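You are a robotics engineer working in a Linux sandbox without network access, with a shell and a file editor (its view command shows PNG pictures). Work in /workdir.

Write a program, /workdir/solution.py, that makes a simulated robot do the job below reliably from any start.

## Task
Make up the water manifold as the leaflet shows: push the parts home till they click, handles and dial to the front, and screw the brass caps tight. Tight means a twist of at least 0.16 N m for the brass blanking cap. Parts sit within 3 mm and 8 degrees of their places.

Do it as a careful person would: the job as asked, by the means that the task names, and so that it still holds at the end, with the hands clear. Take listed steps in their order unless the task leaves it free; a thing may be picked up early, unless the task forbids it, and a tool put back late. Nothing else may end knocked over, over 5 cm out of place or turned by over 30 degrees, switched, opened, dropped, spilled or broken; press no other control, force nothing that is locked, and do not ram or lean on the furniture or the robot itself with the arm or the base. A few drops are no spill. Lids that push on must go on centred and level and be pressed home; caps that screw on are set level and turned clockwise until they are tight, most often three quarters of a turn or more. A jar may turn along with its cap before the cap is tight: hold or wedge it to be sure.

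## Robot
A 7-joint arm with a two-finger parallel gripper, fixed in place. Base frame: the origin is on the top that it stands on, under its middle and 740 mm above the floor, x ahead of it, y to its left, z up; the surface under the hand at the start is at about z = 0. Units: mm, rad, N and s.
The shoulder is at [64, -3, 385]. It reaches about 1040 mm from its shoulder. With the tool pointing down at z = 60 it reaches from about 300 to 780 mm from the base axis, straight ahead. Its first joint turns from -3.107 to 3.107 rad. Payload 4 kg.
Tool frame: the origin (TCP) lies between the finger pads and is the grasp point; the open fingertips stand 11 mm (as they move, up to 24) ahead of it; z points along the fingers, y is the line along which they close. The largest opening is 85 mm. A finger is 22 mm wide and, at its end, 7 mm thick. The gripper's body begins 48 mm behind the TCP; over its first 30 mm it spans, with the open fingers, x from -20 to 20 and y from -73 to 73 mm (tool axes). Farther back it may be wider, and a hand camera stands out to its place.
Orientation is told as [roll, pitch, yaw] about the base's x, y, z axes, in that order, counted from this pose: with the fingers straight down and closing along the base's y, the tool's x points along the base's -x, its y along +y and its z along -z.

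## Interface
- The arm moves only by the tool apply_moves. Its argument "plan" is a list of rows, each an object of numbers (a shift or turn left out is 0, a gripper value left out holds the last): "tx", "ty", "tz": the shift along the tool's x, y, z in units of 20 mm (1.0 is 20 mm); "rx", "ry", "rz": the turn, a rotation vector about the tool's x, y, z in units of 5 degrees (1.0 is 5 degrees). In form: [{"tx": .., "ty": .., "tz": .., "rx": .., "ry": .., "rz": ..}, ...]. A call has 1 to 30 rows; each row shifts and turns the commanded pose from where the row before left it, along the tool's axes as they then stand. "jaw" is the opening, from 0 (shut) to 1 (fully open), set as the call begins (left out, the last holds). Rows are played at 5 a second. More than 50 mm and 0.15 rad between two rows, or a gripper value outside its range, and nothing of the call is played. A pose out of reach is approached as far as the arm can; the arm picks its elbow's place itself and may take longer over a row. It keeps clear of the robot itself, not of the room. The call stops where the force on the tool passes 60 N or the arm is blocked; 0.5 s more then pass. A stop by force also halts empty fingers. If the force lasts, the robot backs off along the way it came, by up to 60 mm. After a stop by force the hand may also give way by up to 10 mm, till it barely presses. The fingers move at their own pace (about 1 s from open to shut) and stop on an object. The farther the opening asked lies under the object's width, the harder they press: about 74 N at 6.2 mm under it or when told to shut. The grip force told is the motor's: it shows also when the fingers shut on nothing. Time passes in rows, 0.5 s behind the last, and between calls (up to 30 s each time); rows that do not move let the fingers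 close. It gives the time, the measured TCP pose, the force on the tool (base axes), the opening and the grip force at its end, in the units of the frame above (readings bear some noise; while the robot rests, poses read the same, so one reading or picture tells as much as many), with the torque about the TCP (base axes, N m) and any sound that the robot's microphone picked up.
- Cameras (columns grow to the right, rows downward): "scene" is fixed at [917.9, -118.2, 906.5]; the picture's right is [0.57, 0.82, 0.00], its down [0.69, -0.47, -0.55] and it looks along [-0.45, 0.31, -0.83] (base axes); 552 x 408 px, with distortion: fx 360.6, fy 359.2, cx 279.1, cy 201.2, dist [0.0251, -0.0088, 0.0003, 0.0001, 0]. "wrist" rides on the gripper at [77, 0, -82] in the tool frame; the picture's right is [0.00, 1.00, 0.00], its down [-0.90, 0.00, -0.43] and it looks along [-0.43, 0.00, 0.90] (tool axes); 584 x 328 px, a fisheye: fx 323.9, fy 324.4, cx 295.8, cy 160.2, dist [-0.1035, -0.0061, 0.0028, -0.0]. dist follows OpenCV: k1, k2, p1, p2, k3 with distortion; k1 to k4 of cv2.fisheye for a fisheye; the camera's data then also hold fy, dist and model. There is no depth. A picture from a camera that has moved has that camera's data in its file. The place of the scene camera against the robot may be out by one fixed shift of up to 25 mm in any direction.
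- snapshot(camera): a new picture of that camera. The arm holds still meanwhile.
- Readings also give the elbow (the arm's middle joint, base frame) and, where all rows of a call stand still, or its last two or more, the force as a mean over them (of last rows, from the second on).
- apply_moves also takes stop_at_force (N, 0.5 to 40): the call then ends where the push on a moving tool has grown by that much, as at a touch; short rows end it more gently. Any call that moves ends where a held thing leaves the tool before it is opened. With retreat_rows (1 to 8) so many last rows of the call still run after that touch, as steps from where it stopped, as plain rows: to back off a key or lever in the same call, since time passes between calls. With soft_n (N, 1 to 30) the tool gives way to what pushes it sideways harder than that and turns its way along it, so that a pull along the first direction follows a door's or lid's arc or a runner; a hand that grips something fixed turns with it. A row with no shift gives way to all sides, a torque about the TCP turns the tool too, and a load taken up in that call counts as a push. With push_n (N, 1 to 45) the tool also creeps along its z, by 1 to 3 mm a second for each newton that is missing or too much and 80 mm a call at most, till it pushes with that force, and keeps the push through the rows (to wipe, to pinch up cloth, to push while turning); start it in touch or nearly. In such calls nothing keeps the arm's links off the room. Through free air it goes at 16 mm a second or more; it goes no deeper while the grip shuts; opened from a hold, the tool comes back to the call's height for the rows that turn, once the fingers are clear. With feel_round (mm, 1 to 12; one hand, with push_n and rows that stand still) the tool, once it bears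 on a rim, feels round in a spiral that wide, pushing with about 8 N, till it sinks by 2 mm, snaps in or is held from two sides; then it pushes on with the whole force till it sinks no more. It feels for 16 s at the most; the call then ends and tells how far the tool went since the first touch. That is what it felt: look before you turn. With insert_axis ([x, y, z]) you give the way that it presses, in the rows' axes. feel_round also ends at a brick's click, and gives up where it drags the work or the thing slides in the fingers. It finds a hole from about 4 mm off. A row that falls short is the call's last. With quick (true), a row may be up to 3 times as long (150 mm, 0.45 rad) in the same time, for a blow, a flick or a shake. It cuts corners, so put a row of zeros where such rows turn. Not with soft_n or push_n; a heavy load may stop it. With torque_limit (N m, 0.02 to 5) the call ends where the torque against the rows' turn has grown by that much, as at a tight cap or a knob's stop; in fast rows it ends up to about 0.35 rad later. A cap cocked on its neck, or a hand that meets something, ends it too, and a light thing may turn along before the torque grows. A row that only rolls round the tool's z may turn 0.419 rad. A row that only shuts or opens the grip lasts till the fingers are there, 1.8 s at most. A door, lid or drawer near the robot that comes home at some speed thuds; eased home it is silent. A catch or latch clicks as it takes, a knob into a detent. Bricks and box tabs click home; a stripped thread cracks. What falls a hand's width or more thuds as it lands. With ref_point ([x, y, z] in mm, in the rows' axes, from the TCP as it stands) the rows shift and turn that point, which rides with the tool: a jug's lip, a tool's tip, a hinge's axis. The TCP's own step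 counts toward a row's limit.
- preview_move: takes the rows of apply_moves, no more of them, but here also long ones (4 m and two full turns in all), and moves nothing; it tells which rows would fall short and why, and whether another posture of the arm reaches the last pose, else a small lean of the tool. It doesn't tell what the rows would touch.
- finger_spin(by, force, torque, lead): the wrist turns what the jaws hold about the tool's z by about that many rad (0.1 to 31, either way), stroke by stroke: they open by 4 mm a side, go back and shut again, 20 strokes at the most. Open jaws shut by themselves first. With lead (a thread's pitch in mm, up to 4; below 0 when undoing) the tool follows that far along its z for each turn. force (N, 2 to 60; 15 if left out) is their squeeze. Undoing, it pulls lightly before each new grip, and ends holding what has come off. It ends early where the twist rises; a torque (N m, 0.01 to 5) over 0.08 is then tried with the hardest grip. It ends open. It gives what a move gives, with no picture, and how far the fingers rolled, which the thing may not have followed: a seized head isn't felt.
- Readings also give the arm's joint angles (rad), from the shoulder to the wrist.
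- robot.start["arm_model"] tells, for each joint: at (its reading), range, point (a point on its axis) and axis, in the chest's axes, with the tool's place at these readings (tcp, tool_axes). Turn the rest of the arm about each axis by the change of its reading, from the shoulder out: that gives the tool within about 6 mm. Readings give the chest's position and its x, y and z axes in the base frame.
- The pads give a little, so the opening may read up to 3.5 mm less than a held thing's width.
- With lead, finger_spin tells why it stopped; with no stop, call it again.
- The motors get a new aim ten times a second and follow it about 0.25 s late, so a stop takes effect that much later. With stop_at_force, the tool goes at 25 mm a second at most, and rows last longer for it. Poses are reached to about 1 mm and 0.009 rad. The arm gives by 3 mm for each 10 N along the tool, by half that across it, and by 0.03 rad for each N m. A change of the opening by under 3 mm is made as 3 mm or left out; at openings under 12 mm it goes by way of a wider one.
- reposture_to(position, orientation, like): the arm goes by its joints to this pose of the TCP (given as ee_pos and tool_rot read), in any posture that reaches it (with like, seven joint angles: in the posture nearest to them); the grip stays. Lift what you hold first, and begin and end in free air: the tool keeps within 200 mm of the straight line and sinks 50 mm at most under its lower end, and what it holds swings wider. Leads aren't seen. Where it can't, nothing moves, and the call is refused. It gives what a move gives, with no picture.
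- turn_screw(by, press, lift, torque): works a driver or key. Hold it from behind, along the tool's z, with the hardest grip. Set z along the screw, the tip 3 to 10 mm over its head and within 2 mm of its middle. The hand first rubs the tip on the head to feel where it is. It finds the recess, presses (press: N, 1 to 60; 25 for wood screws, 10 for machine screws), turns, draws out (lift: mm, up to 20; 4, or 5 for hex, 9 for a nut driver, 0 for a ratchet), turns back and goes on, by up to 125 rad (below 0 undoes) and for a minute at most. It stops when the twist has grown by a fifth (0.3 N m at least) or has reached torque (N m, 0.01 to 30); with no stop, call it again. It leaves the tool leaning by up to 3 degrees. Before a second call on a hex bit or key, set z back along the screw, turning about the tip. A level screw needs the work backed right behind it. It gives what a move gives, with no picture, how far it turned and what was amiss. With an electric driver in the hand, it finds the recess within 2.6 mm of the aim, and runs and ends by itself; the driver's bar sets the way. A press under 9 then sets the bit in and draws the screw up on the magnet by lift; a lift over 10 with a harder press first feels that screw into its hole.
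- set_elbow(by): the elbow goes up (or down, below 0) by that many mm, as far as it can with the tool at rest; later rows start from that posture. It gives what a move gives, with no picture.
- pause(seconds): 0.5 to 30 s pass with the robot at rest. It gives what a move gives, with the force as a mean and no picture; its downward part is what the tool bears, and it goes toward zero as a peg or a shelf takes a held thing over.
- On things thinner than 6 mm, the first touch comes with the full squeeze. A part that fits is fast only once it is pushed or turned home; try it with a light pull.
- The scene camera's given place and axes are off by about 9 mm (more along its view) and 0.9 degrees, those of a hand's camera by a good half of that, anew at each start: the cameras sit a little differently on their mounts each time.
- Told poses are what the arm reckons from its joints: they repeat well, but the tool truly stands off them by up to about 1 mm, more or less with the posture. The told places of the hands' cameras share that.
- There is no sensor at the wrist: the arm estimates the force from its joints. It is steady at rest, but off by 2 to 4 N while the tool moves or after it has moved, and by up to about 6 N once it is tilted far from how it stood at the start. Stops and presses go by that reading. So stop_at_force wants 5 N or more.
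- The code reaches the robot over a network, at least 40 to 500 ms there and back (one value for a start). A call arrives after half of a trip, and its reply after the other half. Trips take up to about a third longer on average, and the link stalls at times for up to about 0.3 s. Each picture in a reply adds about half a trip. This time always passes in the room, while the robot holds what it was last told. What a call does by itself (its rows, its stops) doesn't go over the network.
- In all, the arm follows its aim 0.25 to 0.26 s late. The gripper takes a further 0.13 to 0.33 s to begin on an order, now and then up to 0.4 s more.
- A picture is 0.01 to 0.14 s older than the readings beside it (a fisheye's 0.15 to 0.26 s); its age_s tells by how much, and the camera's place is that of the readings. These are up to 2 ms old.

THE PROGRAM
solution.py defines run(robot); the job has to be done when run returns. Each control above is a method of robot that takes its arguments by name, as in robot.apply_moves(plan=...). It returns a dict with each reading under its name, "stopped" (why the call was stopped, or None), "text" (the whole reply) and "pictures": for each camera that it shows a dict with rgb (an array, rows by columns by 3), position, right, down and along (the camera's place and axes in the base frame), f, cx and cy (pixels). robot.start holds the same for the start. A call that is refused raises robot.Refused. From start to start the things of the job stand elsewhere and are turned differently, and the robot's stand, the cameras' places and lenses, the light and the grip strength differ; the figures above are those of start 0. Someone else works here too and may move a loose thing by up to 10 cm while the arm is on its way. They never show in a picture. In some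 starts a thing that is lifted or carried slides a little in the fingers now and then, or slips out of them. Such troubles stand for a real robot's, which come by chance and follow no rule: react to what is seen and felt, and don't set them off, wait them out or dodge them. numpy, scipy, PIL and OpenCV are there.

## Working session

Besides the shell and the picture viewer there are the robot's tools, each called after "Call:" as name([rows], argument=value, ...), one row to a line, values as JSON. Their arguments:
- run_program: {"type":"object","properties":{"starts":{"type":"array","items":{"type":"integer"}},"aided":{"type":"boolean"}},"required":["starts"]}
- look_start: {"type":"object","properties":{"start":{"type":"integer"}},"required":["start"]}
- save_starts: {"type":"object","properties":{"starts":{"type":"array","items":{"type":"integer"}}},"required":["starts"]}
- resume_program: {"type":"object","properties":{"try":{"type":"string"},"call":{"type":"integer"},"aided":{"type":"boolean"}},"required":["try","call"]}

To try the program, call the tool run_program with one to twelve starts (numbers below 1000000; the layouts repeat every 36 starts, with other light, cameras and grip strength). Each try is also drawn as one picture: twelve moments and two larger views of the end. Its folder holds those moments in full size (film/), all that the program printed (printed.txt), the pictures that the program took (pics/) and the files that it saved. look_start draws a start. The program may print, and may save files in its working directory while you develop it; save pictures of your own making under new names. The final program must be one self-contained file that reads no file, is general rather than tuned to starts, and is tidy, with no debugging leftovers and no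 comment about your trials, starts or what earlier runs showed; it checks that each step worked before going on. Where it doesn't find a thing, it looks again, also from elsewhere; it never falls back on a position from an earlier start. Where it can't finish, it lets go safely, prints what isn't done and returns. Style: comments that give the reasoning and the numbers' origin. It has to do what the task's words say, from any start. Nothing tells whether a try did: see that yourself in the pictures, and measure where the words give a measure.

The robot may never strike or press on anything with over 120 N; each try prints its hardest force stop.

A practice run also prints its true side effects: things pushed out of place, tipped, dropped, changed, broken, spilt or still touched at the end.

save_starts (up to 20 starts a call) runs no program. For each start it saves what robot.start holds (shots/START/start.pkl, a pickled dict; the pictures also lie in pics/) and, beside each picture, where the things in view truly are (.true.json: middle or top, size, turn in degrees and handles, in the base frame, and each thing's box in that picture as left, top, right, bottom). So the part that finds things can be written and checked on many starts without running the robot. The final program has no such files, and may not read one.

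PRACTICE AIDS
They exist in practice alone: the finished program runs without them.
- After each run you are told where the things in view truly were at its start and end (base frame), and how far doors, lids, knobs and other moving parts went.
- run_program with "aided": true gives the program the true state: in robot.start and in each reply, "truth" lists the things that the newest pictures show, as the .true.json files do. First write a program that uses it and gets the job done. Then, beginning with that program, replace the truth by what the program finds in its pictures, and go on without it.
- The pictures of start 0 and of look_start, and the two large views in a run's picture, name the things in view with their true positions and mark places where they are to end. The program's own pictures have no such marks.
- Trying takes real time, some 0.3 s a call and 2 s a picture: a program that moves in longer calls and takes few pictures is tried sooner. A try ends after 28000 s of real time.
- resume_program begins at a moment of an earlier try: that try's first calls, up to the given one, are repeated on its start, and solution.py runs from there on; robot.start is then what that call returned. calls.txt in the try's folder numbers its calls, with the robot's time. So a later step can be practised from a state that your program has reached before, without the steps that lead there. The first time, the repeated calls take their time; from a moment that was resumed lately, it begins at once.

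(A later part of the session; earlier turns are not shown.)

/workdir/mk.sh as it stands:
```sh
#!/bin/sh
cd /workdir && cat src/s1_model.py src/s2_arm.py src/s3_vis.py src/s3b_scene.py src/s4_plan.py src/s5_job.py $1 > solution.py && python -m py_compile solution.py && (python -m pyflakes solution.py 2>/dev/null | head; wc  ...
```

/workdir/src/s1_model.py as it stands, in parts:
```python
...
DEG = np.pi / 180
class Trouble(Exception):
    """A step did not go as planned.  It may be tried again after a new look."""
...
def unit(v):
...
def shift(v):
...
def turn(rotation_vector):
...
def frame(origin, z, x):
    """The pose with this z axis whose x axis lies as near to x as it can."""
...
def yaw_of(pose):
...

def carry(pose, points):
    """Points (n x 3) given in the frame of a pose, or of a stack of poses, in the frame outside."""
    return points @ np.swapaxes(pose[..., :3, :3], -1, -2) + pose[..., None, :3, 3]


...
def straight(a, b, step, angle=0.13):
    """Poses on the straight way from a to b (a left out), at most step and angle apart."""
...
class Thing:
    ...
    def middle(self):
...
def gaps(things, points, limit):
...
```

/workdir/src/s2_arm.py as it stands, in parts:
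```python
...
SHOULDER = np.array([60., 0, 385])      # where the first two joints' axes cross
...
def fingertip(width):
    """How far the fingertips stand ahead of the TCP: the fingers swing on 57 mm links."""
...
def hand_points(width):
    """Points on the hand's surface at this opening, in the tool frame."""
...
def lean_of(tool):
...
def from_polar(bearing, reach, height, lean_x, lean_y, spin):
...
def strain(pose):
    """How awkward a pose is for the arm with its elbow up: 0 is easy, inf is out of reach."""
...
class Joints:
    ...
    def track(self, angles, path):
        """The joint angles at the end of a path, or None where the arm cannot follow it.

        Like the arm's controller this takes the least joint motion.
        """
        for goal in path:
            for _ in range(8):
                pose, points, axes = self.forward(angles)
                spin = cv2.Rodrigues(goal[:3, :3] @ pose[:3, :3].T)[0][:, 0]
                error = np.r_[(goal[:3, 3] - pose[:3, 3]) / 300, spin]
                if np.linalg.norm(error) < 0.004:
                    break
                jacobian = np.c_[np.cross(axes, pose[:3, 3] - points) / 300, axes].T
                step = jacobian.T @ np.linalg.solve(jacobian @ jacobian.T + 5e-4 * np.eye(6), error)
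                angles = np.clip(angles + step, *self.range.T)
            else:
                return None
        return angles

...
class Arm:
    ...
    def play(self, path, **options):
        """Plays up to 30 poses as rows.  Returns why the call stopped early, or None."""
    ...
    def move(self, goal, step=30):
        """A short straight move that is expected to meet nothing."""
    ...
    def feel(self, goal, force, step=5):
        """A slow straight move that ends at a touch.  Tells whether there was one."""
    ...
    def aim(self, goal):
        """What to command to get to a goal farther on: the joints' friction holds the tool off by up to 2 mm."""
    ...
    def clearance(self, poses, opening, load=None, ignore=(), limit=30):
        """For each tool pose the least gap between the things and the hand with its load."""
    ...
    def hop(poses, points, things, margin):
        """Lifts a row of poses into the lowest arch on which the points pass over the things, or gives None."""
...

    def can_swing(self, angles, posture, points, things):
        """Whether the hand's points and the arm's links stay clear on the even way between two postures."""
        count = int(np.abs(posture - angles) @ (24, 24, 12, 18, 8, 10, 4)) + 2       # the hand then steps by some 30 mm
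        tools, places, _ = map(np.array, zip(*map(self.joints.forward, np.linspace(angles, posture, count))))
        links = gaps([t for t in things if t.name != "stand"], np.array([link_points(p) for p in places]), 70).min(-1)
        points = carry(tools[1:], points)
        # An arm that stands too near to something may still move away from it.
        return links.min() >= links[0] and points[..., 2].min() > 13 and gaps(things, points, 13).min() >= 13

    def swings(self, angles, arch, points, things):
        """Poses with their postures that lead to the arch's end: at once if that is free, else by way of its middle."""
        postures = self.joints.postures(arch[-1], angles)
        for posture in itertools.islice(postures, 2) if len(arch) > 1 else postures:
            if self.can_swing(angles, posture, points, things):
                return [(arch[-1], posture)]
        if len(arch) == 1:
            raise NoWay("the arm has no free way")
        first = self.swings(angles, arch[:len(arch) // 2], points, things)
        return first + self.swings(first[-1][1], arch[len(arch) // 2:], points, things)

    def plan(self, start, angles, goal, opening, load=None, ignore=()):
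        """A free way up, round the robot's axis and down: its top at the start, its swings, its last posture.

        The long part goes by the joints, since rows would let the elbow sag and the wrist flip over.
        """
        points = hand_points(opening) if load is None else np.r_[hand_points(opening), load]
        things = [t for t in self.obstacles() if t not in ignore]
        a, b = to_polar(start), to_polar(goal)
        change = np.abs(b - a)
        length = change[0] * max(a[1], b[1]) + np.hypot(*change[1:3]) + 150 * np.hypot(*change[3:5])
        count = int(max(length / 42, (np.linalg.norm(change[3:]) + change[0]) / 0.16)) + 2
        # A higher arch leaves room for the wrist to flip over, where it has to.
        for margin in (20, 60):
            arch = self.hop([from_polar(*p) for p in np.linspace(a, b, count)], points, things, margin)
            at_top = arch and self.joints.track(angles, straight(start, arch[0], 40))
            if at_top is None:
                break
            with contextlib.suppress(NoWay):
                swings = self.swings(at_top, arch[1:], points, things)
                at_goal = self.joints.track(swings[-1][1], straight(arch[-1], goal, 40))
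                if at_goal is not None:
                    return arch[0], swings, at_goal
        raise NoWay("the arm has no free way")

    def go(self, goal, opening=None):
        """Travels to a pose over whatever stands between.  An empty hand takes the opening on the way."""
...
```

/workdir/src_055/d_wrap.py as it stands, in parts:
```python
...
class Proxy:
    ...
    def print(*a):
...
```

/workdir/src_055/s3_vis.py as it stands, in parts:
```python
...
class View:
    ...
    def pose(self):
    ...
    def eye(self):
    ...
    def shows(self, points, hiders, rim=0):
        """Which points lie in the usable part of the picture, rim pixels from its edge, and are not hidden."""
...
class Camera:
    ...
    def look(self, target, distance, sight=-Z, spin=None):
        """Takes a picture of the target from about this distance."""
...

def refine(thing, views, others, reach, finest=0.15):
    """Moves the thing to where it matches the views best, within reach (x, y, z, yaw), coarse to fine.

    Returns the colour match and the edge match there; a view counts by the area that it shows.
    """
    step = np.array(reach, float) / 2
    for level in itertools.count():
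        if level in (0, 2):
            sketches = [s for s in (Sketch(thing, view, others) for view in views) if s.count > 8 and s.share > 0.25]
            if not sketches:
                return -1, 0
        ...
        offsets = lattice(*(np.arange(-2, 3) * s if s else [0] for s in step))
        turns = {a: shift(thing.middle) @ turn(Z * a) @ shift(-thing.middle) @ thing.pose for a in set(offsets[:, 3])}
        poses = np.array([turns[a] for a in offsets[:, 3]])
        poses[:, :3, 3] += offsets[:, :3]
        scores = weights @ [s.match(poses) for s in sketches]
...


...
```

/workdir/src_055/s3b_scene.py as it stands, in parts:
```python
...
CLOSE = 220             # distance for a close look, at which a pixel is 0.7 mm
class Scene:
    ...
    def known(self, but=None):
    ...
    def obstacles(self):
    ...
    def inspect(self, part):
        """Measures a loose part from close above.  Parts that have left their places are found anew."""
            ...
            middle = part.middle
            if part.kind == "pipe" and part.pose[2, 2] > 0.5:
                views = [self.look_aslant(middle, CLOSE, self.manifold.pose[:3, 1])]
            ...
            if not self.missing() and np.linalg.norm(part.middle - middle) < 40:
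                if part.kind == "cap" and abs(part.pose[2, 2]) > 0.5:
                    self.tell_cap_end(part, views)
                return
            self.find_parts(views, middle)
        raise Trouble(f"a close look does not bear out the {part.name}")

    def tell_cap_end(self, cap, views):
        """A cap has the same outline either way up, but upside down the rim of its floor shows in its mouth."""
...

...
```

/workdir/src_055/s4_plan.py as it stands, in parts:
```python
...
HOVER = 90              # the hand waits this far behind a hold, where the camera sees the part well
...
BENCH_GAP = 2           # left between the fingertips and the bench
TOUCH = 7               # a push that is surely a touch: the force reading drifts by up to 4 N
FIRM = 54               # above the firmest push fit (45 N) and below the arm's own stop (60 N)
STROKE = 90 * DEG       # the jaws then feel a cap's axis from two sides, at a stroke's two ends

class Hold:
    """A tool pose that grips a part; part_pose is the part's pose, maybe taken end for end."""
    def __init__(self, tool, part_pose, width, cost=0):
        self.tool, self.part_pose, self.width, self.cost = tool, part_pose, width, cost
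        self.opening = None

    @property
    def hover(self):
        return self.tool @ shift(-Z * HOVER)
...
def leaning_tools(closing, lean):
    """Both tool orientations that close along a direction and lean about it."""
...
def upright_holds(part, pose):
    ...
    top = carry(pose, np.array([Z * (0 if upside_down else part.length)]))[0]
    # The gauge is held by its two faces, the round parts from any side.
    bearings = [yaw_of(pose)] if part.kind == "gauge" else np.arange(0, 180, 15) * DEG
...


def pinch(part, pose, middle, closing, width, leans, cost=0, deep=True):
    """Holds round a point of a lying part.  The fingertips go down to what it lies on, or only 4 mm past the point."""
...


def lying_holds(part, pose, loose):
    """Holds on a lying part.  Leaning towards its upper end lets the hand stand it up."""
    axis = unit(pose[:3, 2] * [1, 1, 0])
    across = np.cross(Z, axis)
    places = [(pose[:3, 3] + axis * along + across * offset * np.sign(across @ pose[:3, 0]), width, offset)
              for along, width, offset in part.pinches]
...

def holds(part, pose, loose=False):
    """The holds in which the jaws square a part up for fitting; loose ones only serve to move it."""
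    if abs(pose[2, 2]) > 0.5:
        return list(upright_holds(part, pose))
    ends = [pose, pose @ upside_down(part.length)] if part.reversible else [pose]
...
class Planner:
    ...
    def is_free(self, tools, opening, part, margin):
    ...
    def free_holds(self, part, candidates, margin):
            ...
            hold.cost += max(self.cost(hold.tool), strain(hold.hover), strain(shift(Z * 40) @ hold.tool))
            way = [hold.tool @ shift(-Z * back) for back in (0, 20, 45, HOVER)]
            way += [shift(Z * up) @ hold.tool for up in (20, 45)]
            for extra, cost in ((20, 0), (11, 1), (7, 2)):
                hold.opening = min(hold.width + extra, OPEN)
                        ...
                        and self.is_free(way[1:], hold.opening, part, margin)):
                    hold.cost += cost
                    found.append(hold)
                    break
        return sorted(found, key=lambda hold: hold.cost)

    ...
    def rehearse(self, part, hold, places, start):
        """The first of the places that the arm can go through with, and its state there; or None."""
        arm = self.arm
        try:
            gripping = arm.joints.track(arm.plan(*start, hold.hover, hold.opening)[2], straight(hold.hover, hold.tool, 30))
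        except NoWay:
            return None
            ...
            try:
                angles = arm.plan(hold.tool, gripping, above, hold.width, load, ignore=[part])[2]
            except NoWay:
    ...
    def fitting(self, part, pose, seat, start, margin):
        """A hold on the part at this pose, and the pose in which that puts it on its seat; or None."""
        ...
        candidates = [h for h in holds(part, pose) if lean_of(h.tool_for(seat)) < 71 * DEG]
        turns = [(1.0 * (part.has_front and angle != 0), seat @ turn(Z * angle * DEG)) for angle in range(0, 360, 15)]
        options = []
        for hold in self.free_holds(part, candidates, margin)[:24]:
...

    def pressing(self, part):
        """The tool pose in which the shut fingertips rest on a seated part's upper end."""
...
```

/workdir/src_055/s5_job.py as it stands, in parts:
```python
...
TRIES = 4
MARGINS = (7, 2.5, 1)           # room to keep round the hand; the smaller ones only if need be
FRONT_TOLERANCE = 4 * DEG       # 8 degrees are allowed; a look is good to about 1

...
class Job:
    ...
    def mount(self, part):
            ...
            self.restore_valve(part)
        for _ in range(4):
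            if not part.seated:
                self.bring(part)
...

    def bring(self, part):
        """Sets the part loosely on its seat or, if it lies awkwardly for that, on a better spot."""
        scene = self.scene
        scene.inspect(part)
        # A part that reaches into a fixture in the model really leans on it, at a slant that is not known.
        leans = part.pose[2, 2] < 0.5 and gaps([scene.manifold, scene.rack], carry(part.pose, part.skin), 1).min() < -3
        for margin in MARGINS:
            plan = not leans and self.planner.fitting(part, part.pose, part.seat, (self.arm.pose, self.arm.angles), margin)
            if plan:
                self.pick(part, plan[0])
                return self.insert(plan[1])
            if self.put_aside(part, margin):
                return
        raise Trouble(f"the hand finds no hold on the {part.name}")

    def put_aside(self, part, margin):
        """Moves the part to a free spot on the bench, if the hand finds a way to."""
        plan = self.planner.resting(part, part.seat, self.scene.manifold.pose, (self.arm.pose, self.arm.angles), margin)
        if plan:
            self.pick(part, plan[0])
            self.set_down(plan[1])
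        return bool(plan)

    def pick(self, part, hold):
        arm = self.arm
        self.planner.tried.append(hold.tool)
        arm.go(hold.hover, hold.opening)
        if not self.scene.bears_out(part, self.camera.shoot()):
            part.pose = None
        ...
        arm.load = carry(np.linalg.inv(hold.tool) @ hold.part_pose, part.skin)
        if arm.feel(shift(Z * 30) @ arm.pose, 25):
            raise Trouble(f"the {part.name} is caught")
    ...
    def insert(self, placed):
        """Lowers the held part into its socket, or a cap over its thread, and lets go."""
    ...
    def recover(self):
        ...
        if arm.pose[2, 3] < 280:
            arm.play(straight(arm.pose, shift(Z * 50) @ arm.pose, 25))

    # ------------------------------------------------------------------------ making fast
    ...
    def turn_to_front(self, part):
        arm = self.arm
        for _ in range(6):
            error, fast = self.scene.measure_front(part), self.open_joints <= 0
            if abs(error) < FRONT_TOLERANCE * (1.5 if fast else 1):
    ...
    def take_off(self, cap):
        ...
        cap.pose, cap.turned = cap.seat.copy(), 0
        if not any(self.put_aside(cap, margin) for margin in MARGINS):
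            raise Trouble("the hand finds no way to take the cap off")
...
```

```bash
cd /workdir && python - <<'E'
p='src/s2_arm.py'; s=open(p).read()
s=s.replace('''    def can_swing(self, angles, posture, points, things):''','''    def can_swing(self, angles, posture, points, things, margin):''')
s=s.replace("points[..., 2].min() > 13 and gaps(things, points, 13).min() >= 13","points[..., 2].min() > margin and gaps(things, points, margin).min() >= margin")
s=s.replace("def swings(self, angles, arch, points, things):","def swings(self, angles, arch, *room):")
s=s.replace("if self.can_swing(angles, posture, points, things):","if self.can_swing(angles, posture, *room):")
s=s.replace("arch[:len(arch) // 2], points, things)","arch[:len(arch) // 2], *room)").replace("arch[len(arch) // 2:], points, things)","arch[len(arch) // 2:], *room)")
s=s.replace('''        # A higher arch leaves room for the wrist to flip over, where it has to.
        for margin in (20, 60):
            arch = self.hop([from_polar(*p) for p in np.linspace(a, b, count)], points, things, margin)
            at_top = arch and self.joints.track(angles, straight(start, arch[0], 40))
            if at_top is None:
                break
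            with contextlib.suppress(NoWay):
                swings = self.swings(at_top, arch[1:], points, things)
                at_goal = self.joints.track(swings[-1][1], straight(arch[-1], goal, 40))
''','''        # A higher arch leaves room for the wrist to flip over; a closer one gets out of a tight corner.
        for height, margin in ((20, 13), (60, 13), (10, 7)):
            arch = self.hop([from_polar(*p) for p in np.linspace(a, b, count)], points, things, height)
            if arch is None:
                continue
            up, down = straight(start, arch[0], 25), straight(arch[-1], goal, 25)
            at_top = self.joints.track(angles, up)
            if at_top is None or self.clearance(up + down, opening, ignore=ignore, limit=1).min() < 0:
                continue
            with contextlib.suppress(NoWay):
                swings = self.swings(at_top, arch[1:], points, things, margin)
                at_goal = self.joints.track(swings[-1][1], down)
''')
open(p,'w').write(s)

p='src/s1_model.py'; s=open(p).read()
s=s.replace('''def carry(pose, points):''','''def heading(yaw):
    return np.array([np.cos(yaw), np.sin(yaw), 0])


def is_upright(pose):
    return abs(pose[2, 2]) > 0.9


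def carry(pose, points):''')
open(p,'w').write(s)

p='src/s3_vis.py'; s=open(p).read()
s=s.replace('''def refine(thing, views, others, reach, finest=0.15):
    """Moves the thing to where it matches the views best, within reach (x, y, z, yaw), coarse to fine.

    Returns the colour match and the edge match there; a view counts by the area that it shows.
    """
    step = np.array(reach, float) / 2
''','''def refine(thing, views, others, reach, finest=0.15, slant=0):
    """Moves the thing to where it matches the views best, within reach (x, y, z, yaw), coarse to fine.

    The axis of a lying part may also rise or fall by up to slant.  Returns the colour match and the
    edge match there; a view counts by the area that it shows.
    """
    step = np.r_[reach, slant] / 2
''')
s=s.replace('''        turns = {a: shift(thing.middle) @ turn(Z * a) @ shift(-thing.middle) @ thing.pose for a in set(offsets[:, 3])}
        poses = np.array([turns[a] for a in offsets[:, 3]])
''','''        across = np.cross(Z, thing.pose[:3, 2])
        turns = {(yaw, rise): shift(thing.middle) @ turn(Z * yaw + across * rise) @ shift(-thing.middle) @ thing.pose
                 for yaw, rise in np.unique(offsets[:, 3:], axis=0)}
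        poses = np.array([turns[yaw, rise] for yaw, rise in offsets[:, 3:]])
''')
open(p,'w').write(s)

p='src/s3b_scene.py'; s=open(p).read()
s=s.replace('''            if part.kind == "pipe" and part.pose[2, 2] > 0.5:''','''            if part.kind == "pipe" and is_upright(part.pose):''')
s=s.replace('''                if part.kind == "cap" and abs(part.pose[2, 2]) > 0.5:
                    self.tell_cap_end(part, views)
                return
''','''                if self.leans(part):
                    self.measure_lean(part, views)
                if part.kind == "cap" and is_upright(part.pose):
                    self.tell_cap_end(part, views)
                return
''')
s=s.replace('''    def tell_cap_end(self''','''    def leans(self, part):
        """Whether a part touches something else, and so may not rest as it would on the bare bench."""
        in_rack = part.kind == "pipe" and is_upright(part.pose)
        return not in_rack and gaps(self.known(but=part), carry(part.pose, part.skin), 3).min() < 1.5

    def measure_lean(self, part, views):
        """Finds how high and at what slant such a part lies, from looks at both of its sides."""
        across = heading(np.arctan2(*part.pose[1::-1, 2]) + np.pi / 2)
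        views = views + [self.camera.look(part.middle, CLOSE, unit(side * across - Z)) for side in (-0.6, 0.6)]
        others, results = self.known(but=part), []
        level = part.pose
        for rise, reach in ((0, (4, 4, 4, 0.08)), (18, (12, 12, 20, 0.16))):
            part.pose = shift(Z * rise) @ level
            slant = 0 if is_upright(level) else reach[2] / 40
            results.append((sum(refine(part, views, others, reach, finest=0.5, slant=slant)), part.pose))
        part.pose = max(results, key=lambda result: result[0])[1]
        print("  lean", part.name, [(round(r, 2), (q - level)[:3, 3].round(1), q[2, 2].round(2)) for r, q in results], part.middle.round(1))

    def tell_cap_end(self''')
open(p,'w').write(s)

p='src/s4_plan.py'; s=open(p).read()
s=s.replace('''        self.opening = None

''','''        self.opening = None
        self.lifted = shift(Z * 30) @ tool

''',1)
a=s.index("    # The gauge is held by its two faces"); b=s.index("def pinch(")
s=s[:a]+'''    sides = [(bearing * DEG, width, 0) for bearing in range(0, 180, 15)]
    if part.kind == "gauge":
        # It is held by its two faces, or else by its rim.
        sides = [(yaw_of(pose), width, 0), (yaw_of(pose) + np.pi / 2, 50, 0.5)]
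    for (bearing, width, cost), lean in itertools.product(sides, np.arange(-60, 61, 15) * DEG):
        for tool in leaning_tools(heading(bearing), lean):
            tip = top + (tool[:3, 2] - Z) * depth / 2
            tip[2] = max(tip[2], top[2] - part.length + BENCH_GAP + 1 + 11 * abs(np.sin(lean)))
            yield Hold(shift(tip) @ tool @ shift(-Z * fingertip(width)), pose, width, cost + abs(lean) * 3)


'''+s[b:]
s=s.replace('''    axis = unit(pose[:3, 2] * [1, 1, 0])
    across = np.cross(Z, axis)
''','''    axis = pose[:3, 2]
    across = unit(np.cross(Z, axis))
''')
s=s.replace("    if abs(pose[2, 2]) > 0.5:\n        return list(upright_holds","    if is_upright(pose):\n        return list(upright_holds")
s=s.replace('''            way = [hold.tool @ shift(-Z * back) for back in (0, 20, 45, HOVER)]
            way += [shift(Z * up) @ hold.tool for up in (20, 45)]
''','''            way = [hold.tool @ shift(-Z * back) for back in (0, 20, 45, HOVER)]
''')
s=s.replace('''                    hold.cost += cost
                    found.append(hold)
                    break
''','''                    if not self.is_free([shift(Z * up) @ hold.tool for up in (20, 45, 70)], hold.opening, part, margin):
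                        # Under the robot's plate, say, the only way out is the way in.
                        hold.lifted, cost = hold.hover, cost + 3
                    hold.cost += cost
                    found.append(hold)
                    break
''')
s=s.replace('''straight(hold.hover, hold.tool, 30))
''','''way_in_and_out)
''').replace('''        arm = self.arm
        try:
            gripping =''','''        arm, way_in_and_out = self.arm, straight(hold.hover, hold.tool, 30) + straight(hold.tool, hold.lifted, 30)
        try:
            gripping =''').replace("angles = arm.plan(hold.tool, gripping,","angles = arm.plan(hold.lifted, gripping,")
s=s.replace('''        turns = [(1.0 * (part.has_front and angle != 0), seat @ turn(Z * angle * DEG)) for angle in range(0, 360, 15)]
''','''        turns = [((part.has_front and angle != 0) * (0.8 + abs(angle) / 180), seat @ turn(Z * angle * DEG))
                 for angle in range(-180, 180, 15)]
''')
s=s.replace('''    def pressing(self, part):''','''    def pushing(self, part):
        """For a part that no hold fits, the poses between which the shut fingertips push it into the open; or None."""
        things, skin = [t for t in self.arm.obstacles() if t is not part], carry(part.pose, part.skin)
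        ways = []
        for way in map(heading, np.arctan2(*part.pose[1::-1, 2]) + np.arange(0, 360, 20) * DEG):
            rooms = gaps(things, skin + 2 * Z + np.linspace(0, PUSH, 5)[:, None, None] * way, 30)
            if rooms.min() > rooms[0].min() - 1.5:
                radius = np.hypot(*(part.middle + PUSH * way - SHOULDER)[:2])
                ways.append((abs(radius - 520) / 15 - rooms[-1].mean(), way))
        leans = [np.eye(4)] + [turn(heading(a * DEG) * lean * DEG) for lean in (20, 35, 50) for a in range(0, 360, 45)]
        tips = hand_points(0)[hand_points(0)[:, 2] > 0] - fingertip(0) * Z
        for _, way in sorted(ways, key=lambda option: option[0]):
            rear, options = skin[skin @ way < (skin @ way).min() + 4], []
            for lean, spin, side in itertools.product(leans, range(4), (0, -7, 7)):
                tool = lean @ frame((0, 0, 0), -Z, way) @ turn(Z * spin * np.pi / 2)
                tip = rear.mean(0) + side * np.cross(Z, way) - 19 * way
                tip[2] = max(rear[:, 2].min() - 8, skin[:, 2].min(), 0) + 3.5 - carry(tool, tips)[:, 2].min()
                tool = shift(tip) @ tool @ shift(-Z * fingertip(0))
                options.append((self.cost(tool) + lean_of(tool) + abs(side) / 10, tool))
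            for cost, tool in sorted(options, key=lambda option: option[0]):
                path = straight(tool, shift((PUSH + 10) * way) @ tool, 12)
                if (cost < np.inf and self.is_free(path + [shift(Z * 30) @ path[-1]], 0, part, 2)
                        and self.is_free([shift(Z * up) @ tool for up in (0, 15, 30)], 0, None, 2) and strain(path[-1]) < np.inf):
                    return tool, path[-1]
        return None

    def pressing(self, part):''')
s=s.replace("STROKE = 90","PUSH = 40               # how far a part is pushed out of a tight spot at one go\nSTROKE = 90")
open(p,'w').write(s)

p='src/s5_job.py'; s=open(p).read()
a=s.index("    def bring(self, part):"); b=s.index("    def put_aside(self")
s=s[:a]+'''    def bring(self, part):
        """Sets the part loosely on its seat or, if it lies awkwardly for that, gets it to a better spot."""
        self.scene.inspect(part)
        # The hand keeps ample room round it, and less only where it has to.
        if not (any(self.put_on_seat(part, margin) or self.put_aside(part, margin) for margin in (7, 2.5))
                or self.push_out(part) or self.put_aside(part, 1)):
            raise Trouble(f"the hand finds no hold on the {part.name}")

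    def put_on_seat(self, part, margin):
        start = self.arm.pose, self.arm.angles
        plan = not self.scene.leans(part) and self.planner.fitting(part, part.pose, part.seat, start, margin)
        if plan:
            self.pick(part, plan[0])
            self.insert(plan[1])
        return bool(plan)

    def push_out(self, part):
        plan = self.planner.pushing(part)
        if plan:
            print("push", part.name, plan[0][:3, 3].round(), plan[1][:3, 3].round())
            self.planner.tried.append(plan[0])
            self.arm.go(shift(Z * 30) @ plan[0], 0)
            self.arm.feel(self.arm.aim(plan[0]), TOUCH, step=3)
            self.arm.feel(shift((plan[1] - plan[0])[:3, 3]) @ self.arm.pose, TOUCH + 2)
            self.arm.move(shift(Z * 30) @ self.arm.pose)
        return bool(plan)

'''+s[b:]
s=s.replace("MARGINS = (7, 2.5, 1)           # room to keep round the hand; the smaller ones only if need be\n","")
s=s.replace("for margin in MARGINS):","for margin in (7, 2.5)):")
s=s.replace('''        """Moves the part to a free spot on the bench, if the hand finds a way to."""
''','')
s=s.replace("        for _ in range(4):\n            if not part.seated:","        for _ in range(6):\n            if not part.seated:")
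s=s.replace("        for _ in range(6):\n            error, fast","        for _ in range(8):\n            error, fast")
s=s.replace("        if arm.feel(shift(Z * 30) @ arm.pose, 25):","        if arm.feel(shift(Z * 4) @ arm.pose, 25) or arm.feel(hold.lifted, 25):" if 0 else "        if arm.feel(hold.lifted, 25):")
s=s.replace('''            arm.play(straight(arm.pose, shift(Z * 50) @ arm.pose, 25))
''','''            ways = [straight(arm.pose, goal, 17) for goal in (shift(Z * 50) @ arm.pose, arm.pose @ shift(-Z * 50))]
            arm.play(max(ways, key=lambda way: arm.clearance(way, round(arm.width), limit=10).sum()))
''')
open(p,'w').write(s)
E
grep -n "hold.lifted\|arm.aim(hold.tool)" src/s5_job.py; ./mk.sh src/d_wrap.py; export OMP_NUM_THREADS=1 OPENBLAS_NUM_THREADS=1; python t16.py | tail -5
```

```text
113:        touched = arm.feel(hold.tool @ shift(-Z * 12), TOUCH + 2) or arm.feel(arm.aim(hold.tool), TOUCH + 2, step=3)
128:        if arm.feel(hold.lifted, 25):
215:        if arm.feel(shift(Z * 10) @ hold.tool, TOUCH + 2) or arm.feel(arm.aim(hold.tool), TOUCH + 2):
2078 solution.py
   [-0.9  0.7  0.   1.9  0.1  0.7  0.3] [-0.3  0.3 -0.   2.2 -0.3  1.1  1.6] [ 284.45 -313.29  132.47] [261.48  24.29 265.15]
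   [-0.9  0.7  0.   2.2  0.2  0.7  0.1] [-0.9  0.7  0.   1.9  0.1  0.7  0.3] [ 162.13 -190.75  125.15] [ 284.45 -313.29  132.47]
   [-0.9  0.7  0.   2.2  0.2  0.7  0.1] [-0.9  0.7  0.   1.9  0.1  0.7  0.3] [ 162.13 -190.75  125.15] [ 284.45 -313.29  132.47]
runs/055_start99 3
480 4 [1.47 0.  ] 92.30950093269348
```

```bash
cd /workdir; ls; wc -l src/*.py solution.py; cat mk.sh
```

```text
__pycache__
base1.py
build.sh
cam0.py
dev.py
e1.py
e10.py
e11.py
e2.py
e3.py
e4.py
e5.py
e6.py
e7.py
e8.py
e9.py
ecom.py
kin0.py
lg.sh
lib0.py
m0.npy
mk.sh
mkres.py
o1.txt
o2.txt
pics
runs
sheet.py
shots
solution.py
src
src_033
src_045
src_055
start0
t.py
t1.py
t10.py
t11.py
t12.py
t13.py
t14.py
t15.py
t16.py
t17.py
t18.py
t19.py
t2.py
t20.py
t21.py
t22.py
t23.py
t24.py
t25.py
t26.py
t27.py
t3.py
t30.py
t31.py
t32.py
t33.py
t4.py
t40.py
t41.py
t42.py
t5.py
t6.py
t7.py
t8.py
t9.py
tab.py
truth
v
vis0.py
    52 src/d_gather.py
    31 src/d_proxy.py
    32 src/d_truth.py
    42 src/d_wrap.py
   368 src/s1_model.py
   359 src/s2_arm.py
   381 src/s3_vis.py
   262 src/s3b_scene.py
   288 src/s4_plan.py
   378 src/s5_job.py
  2078 solution.py
  4271 total
#!/bin/sh
cd /workdir && cat src/s1_model.py src/s2_arm.py src/s3_vis.py src/s3b_scene.py src/s4_plan.py src/s5_job.py $1 > solution.py && python -m py_compile solution.py && (python -m pyflakes solution.py 2>/dev/null | head; wc -l solution.py)
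```

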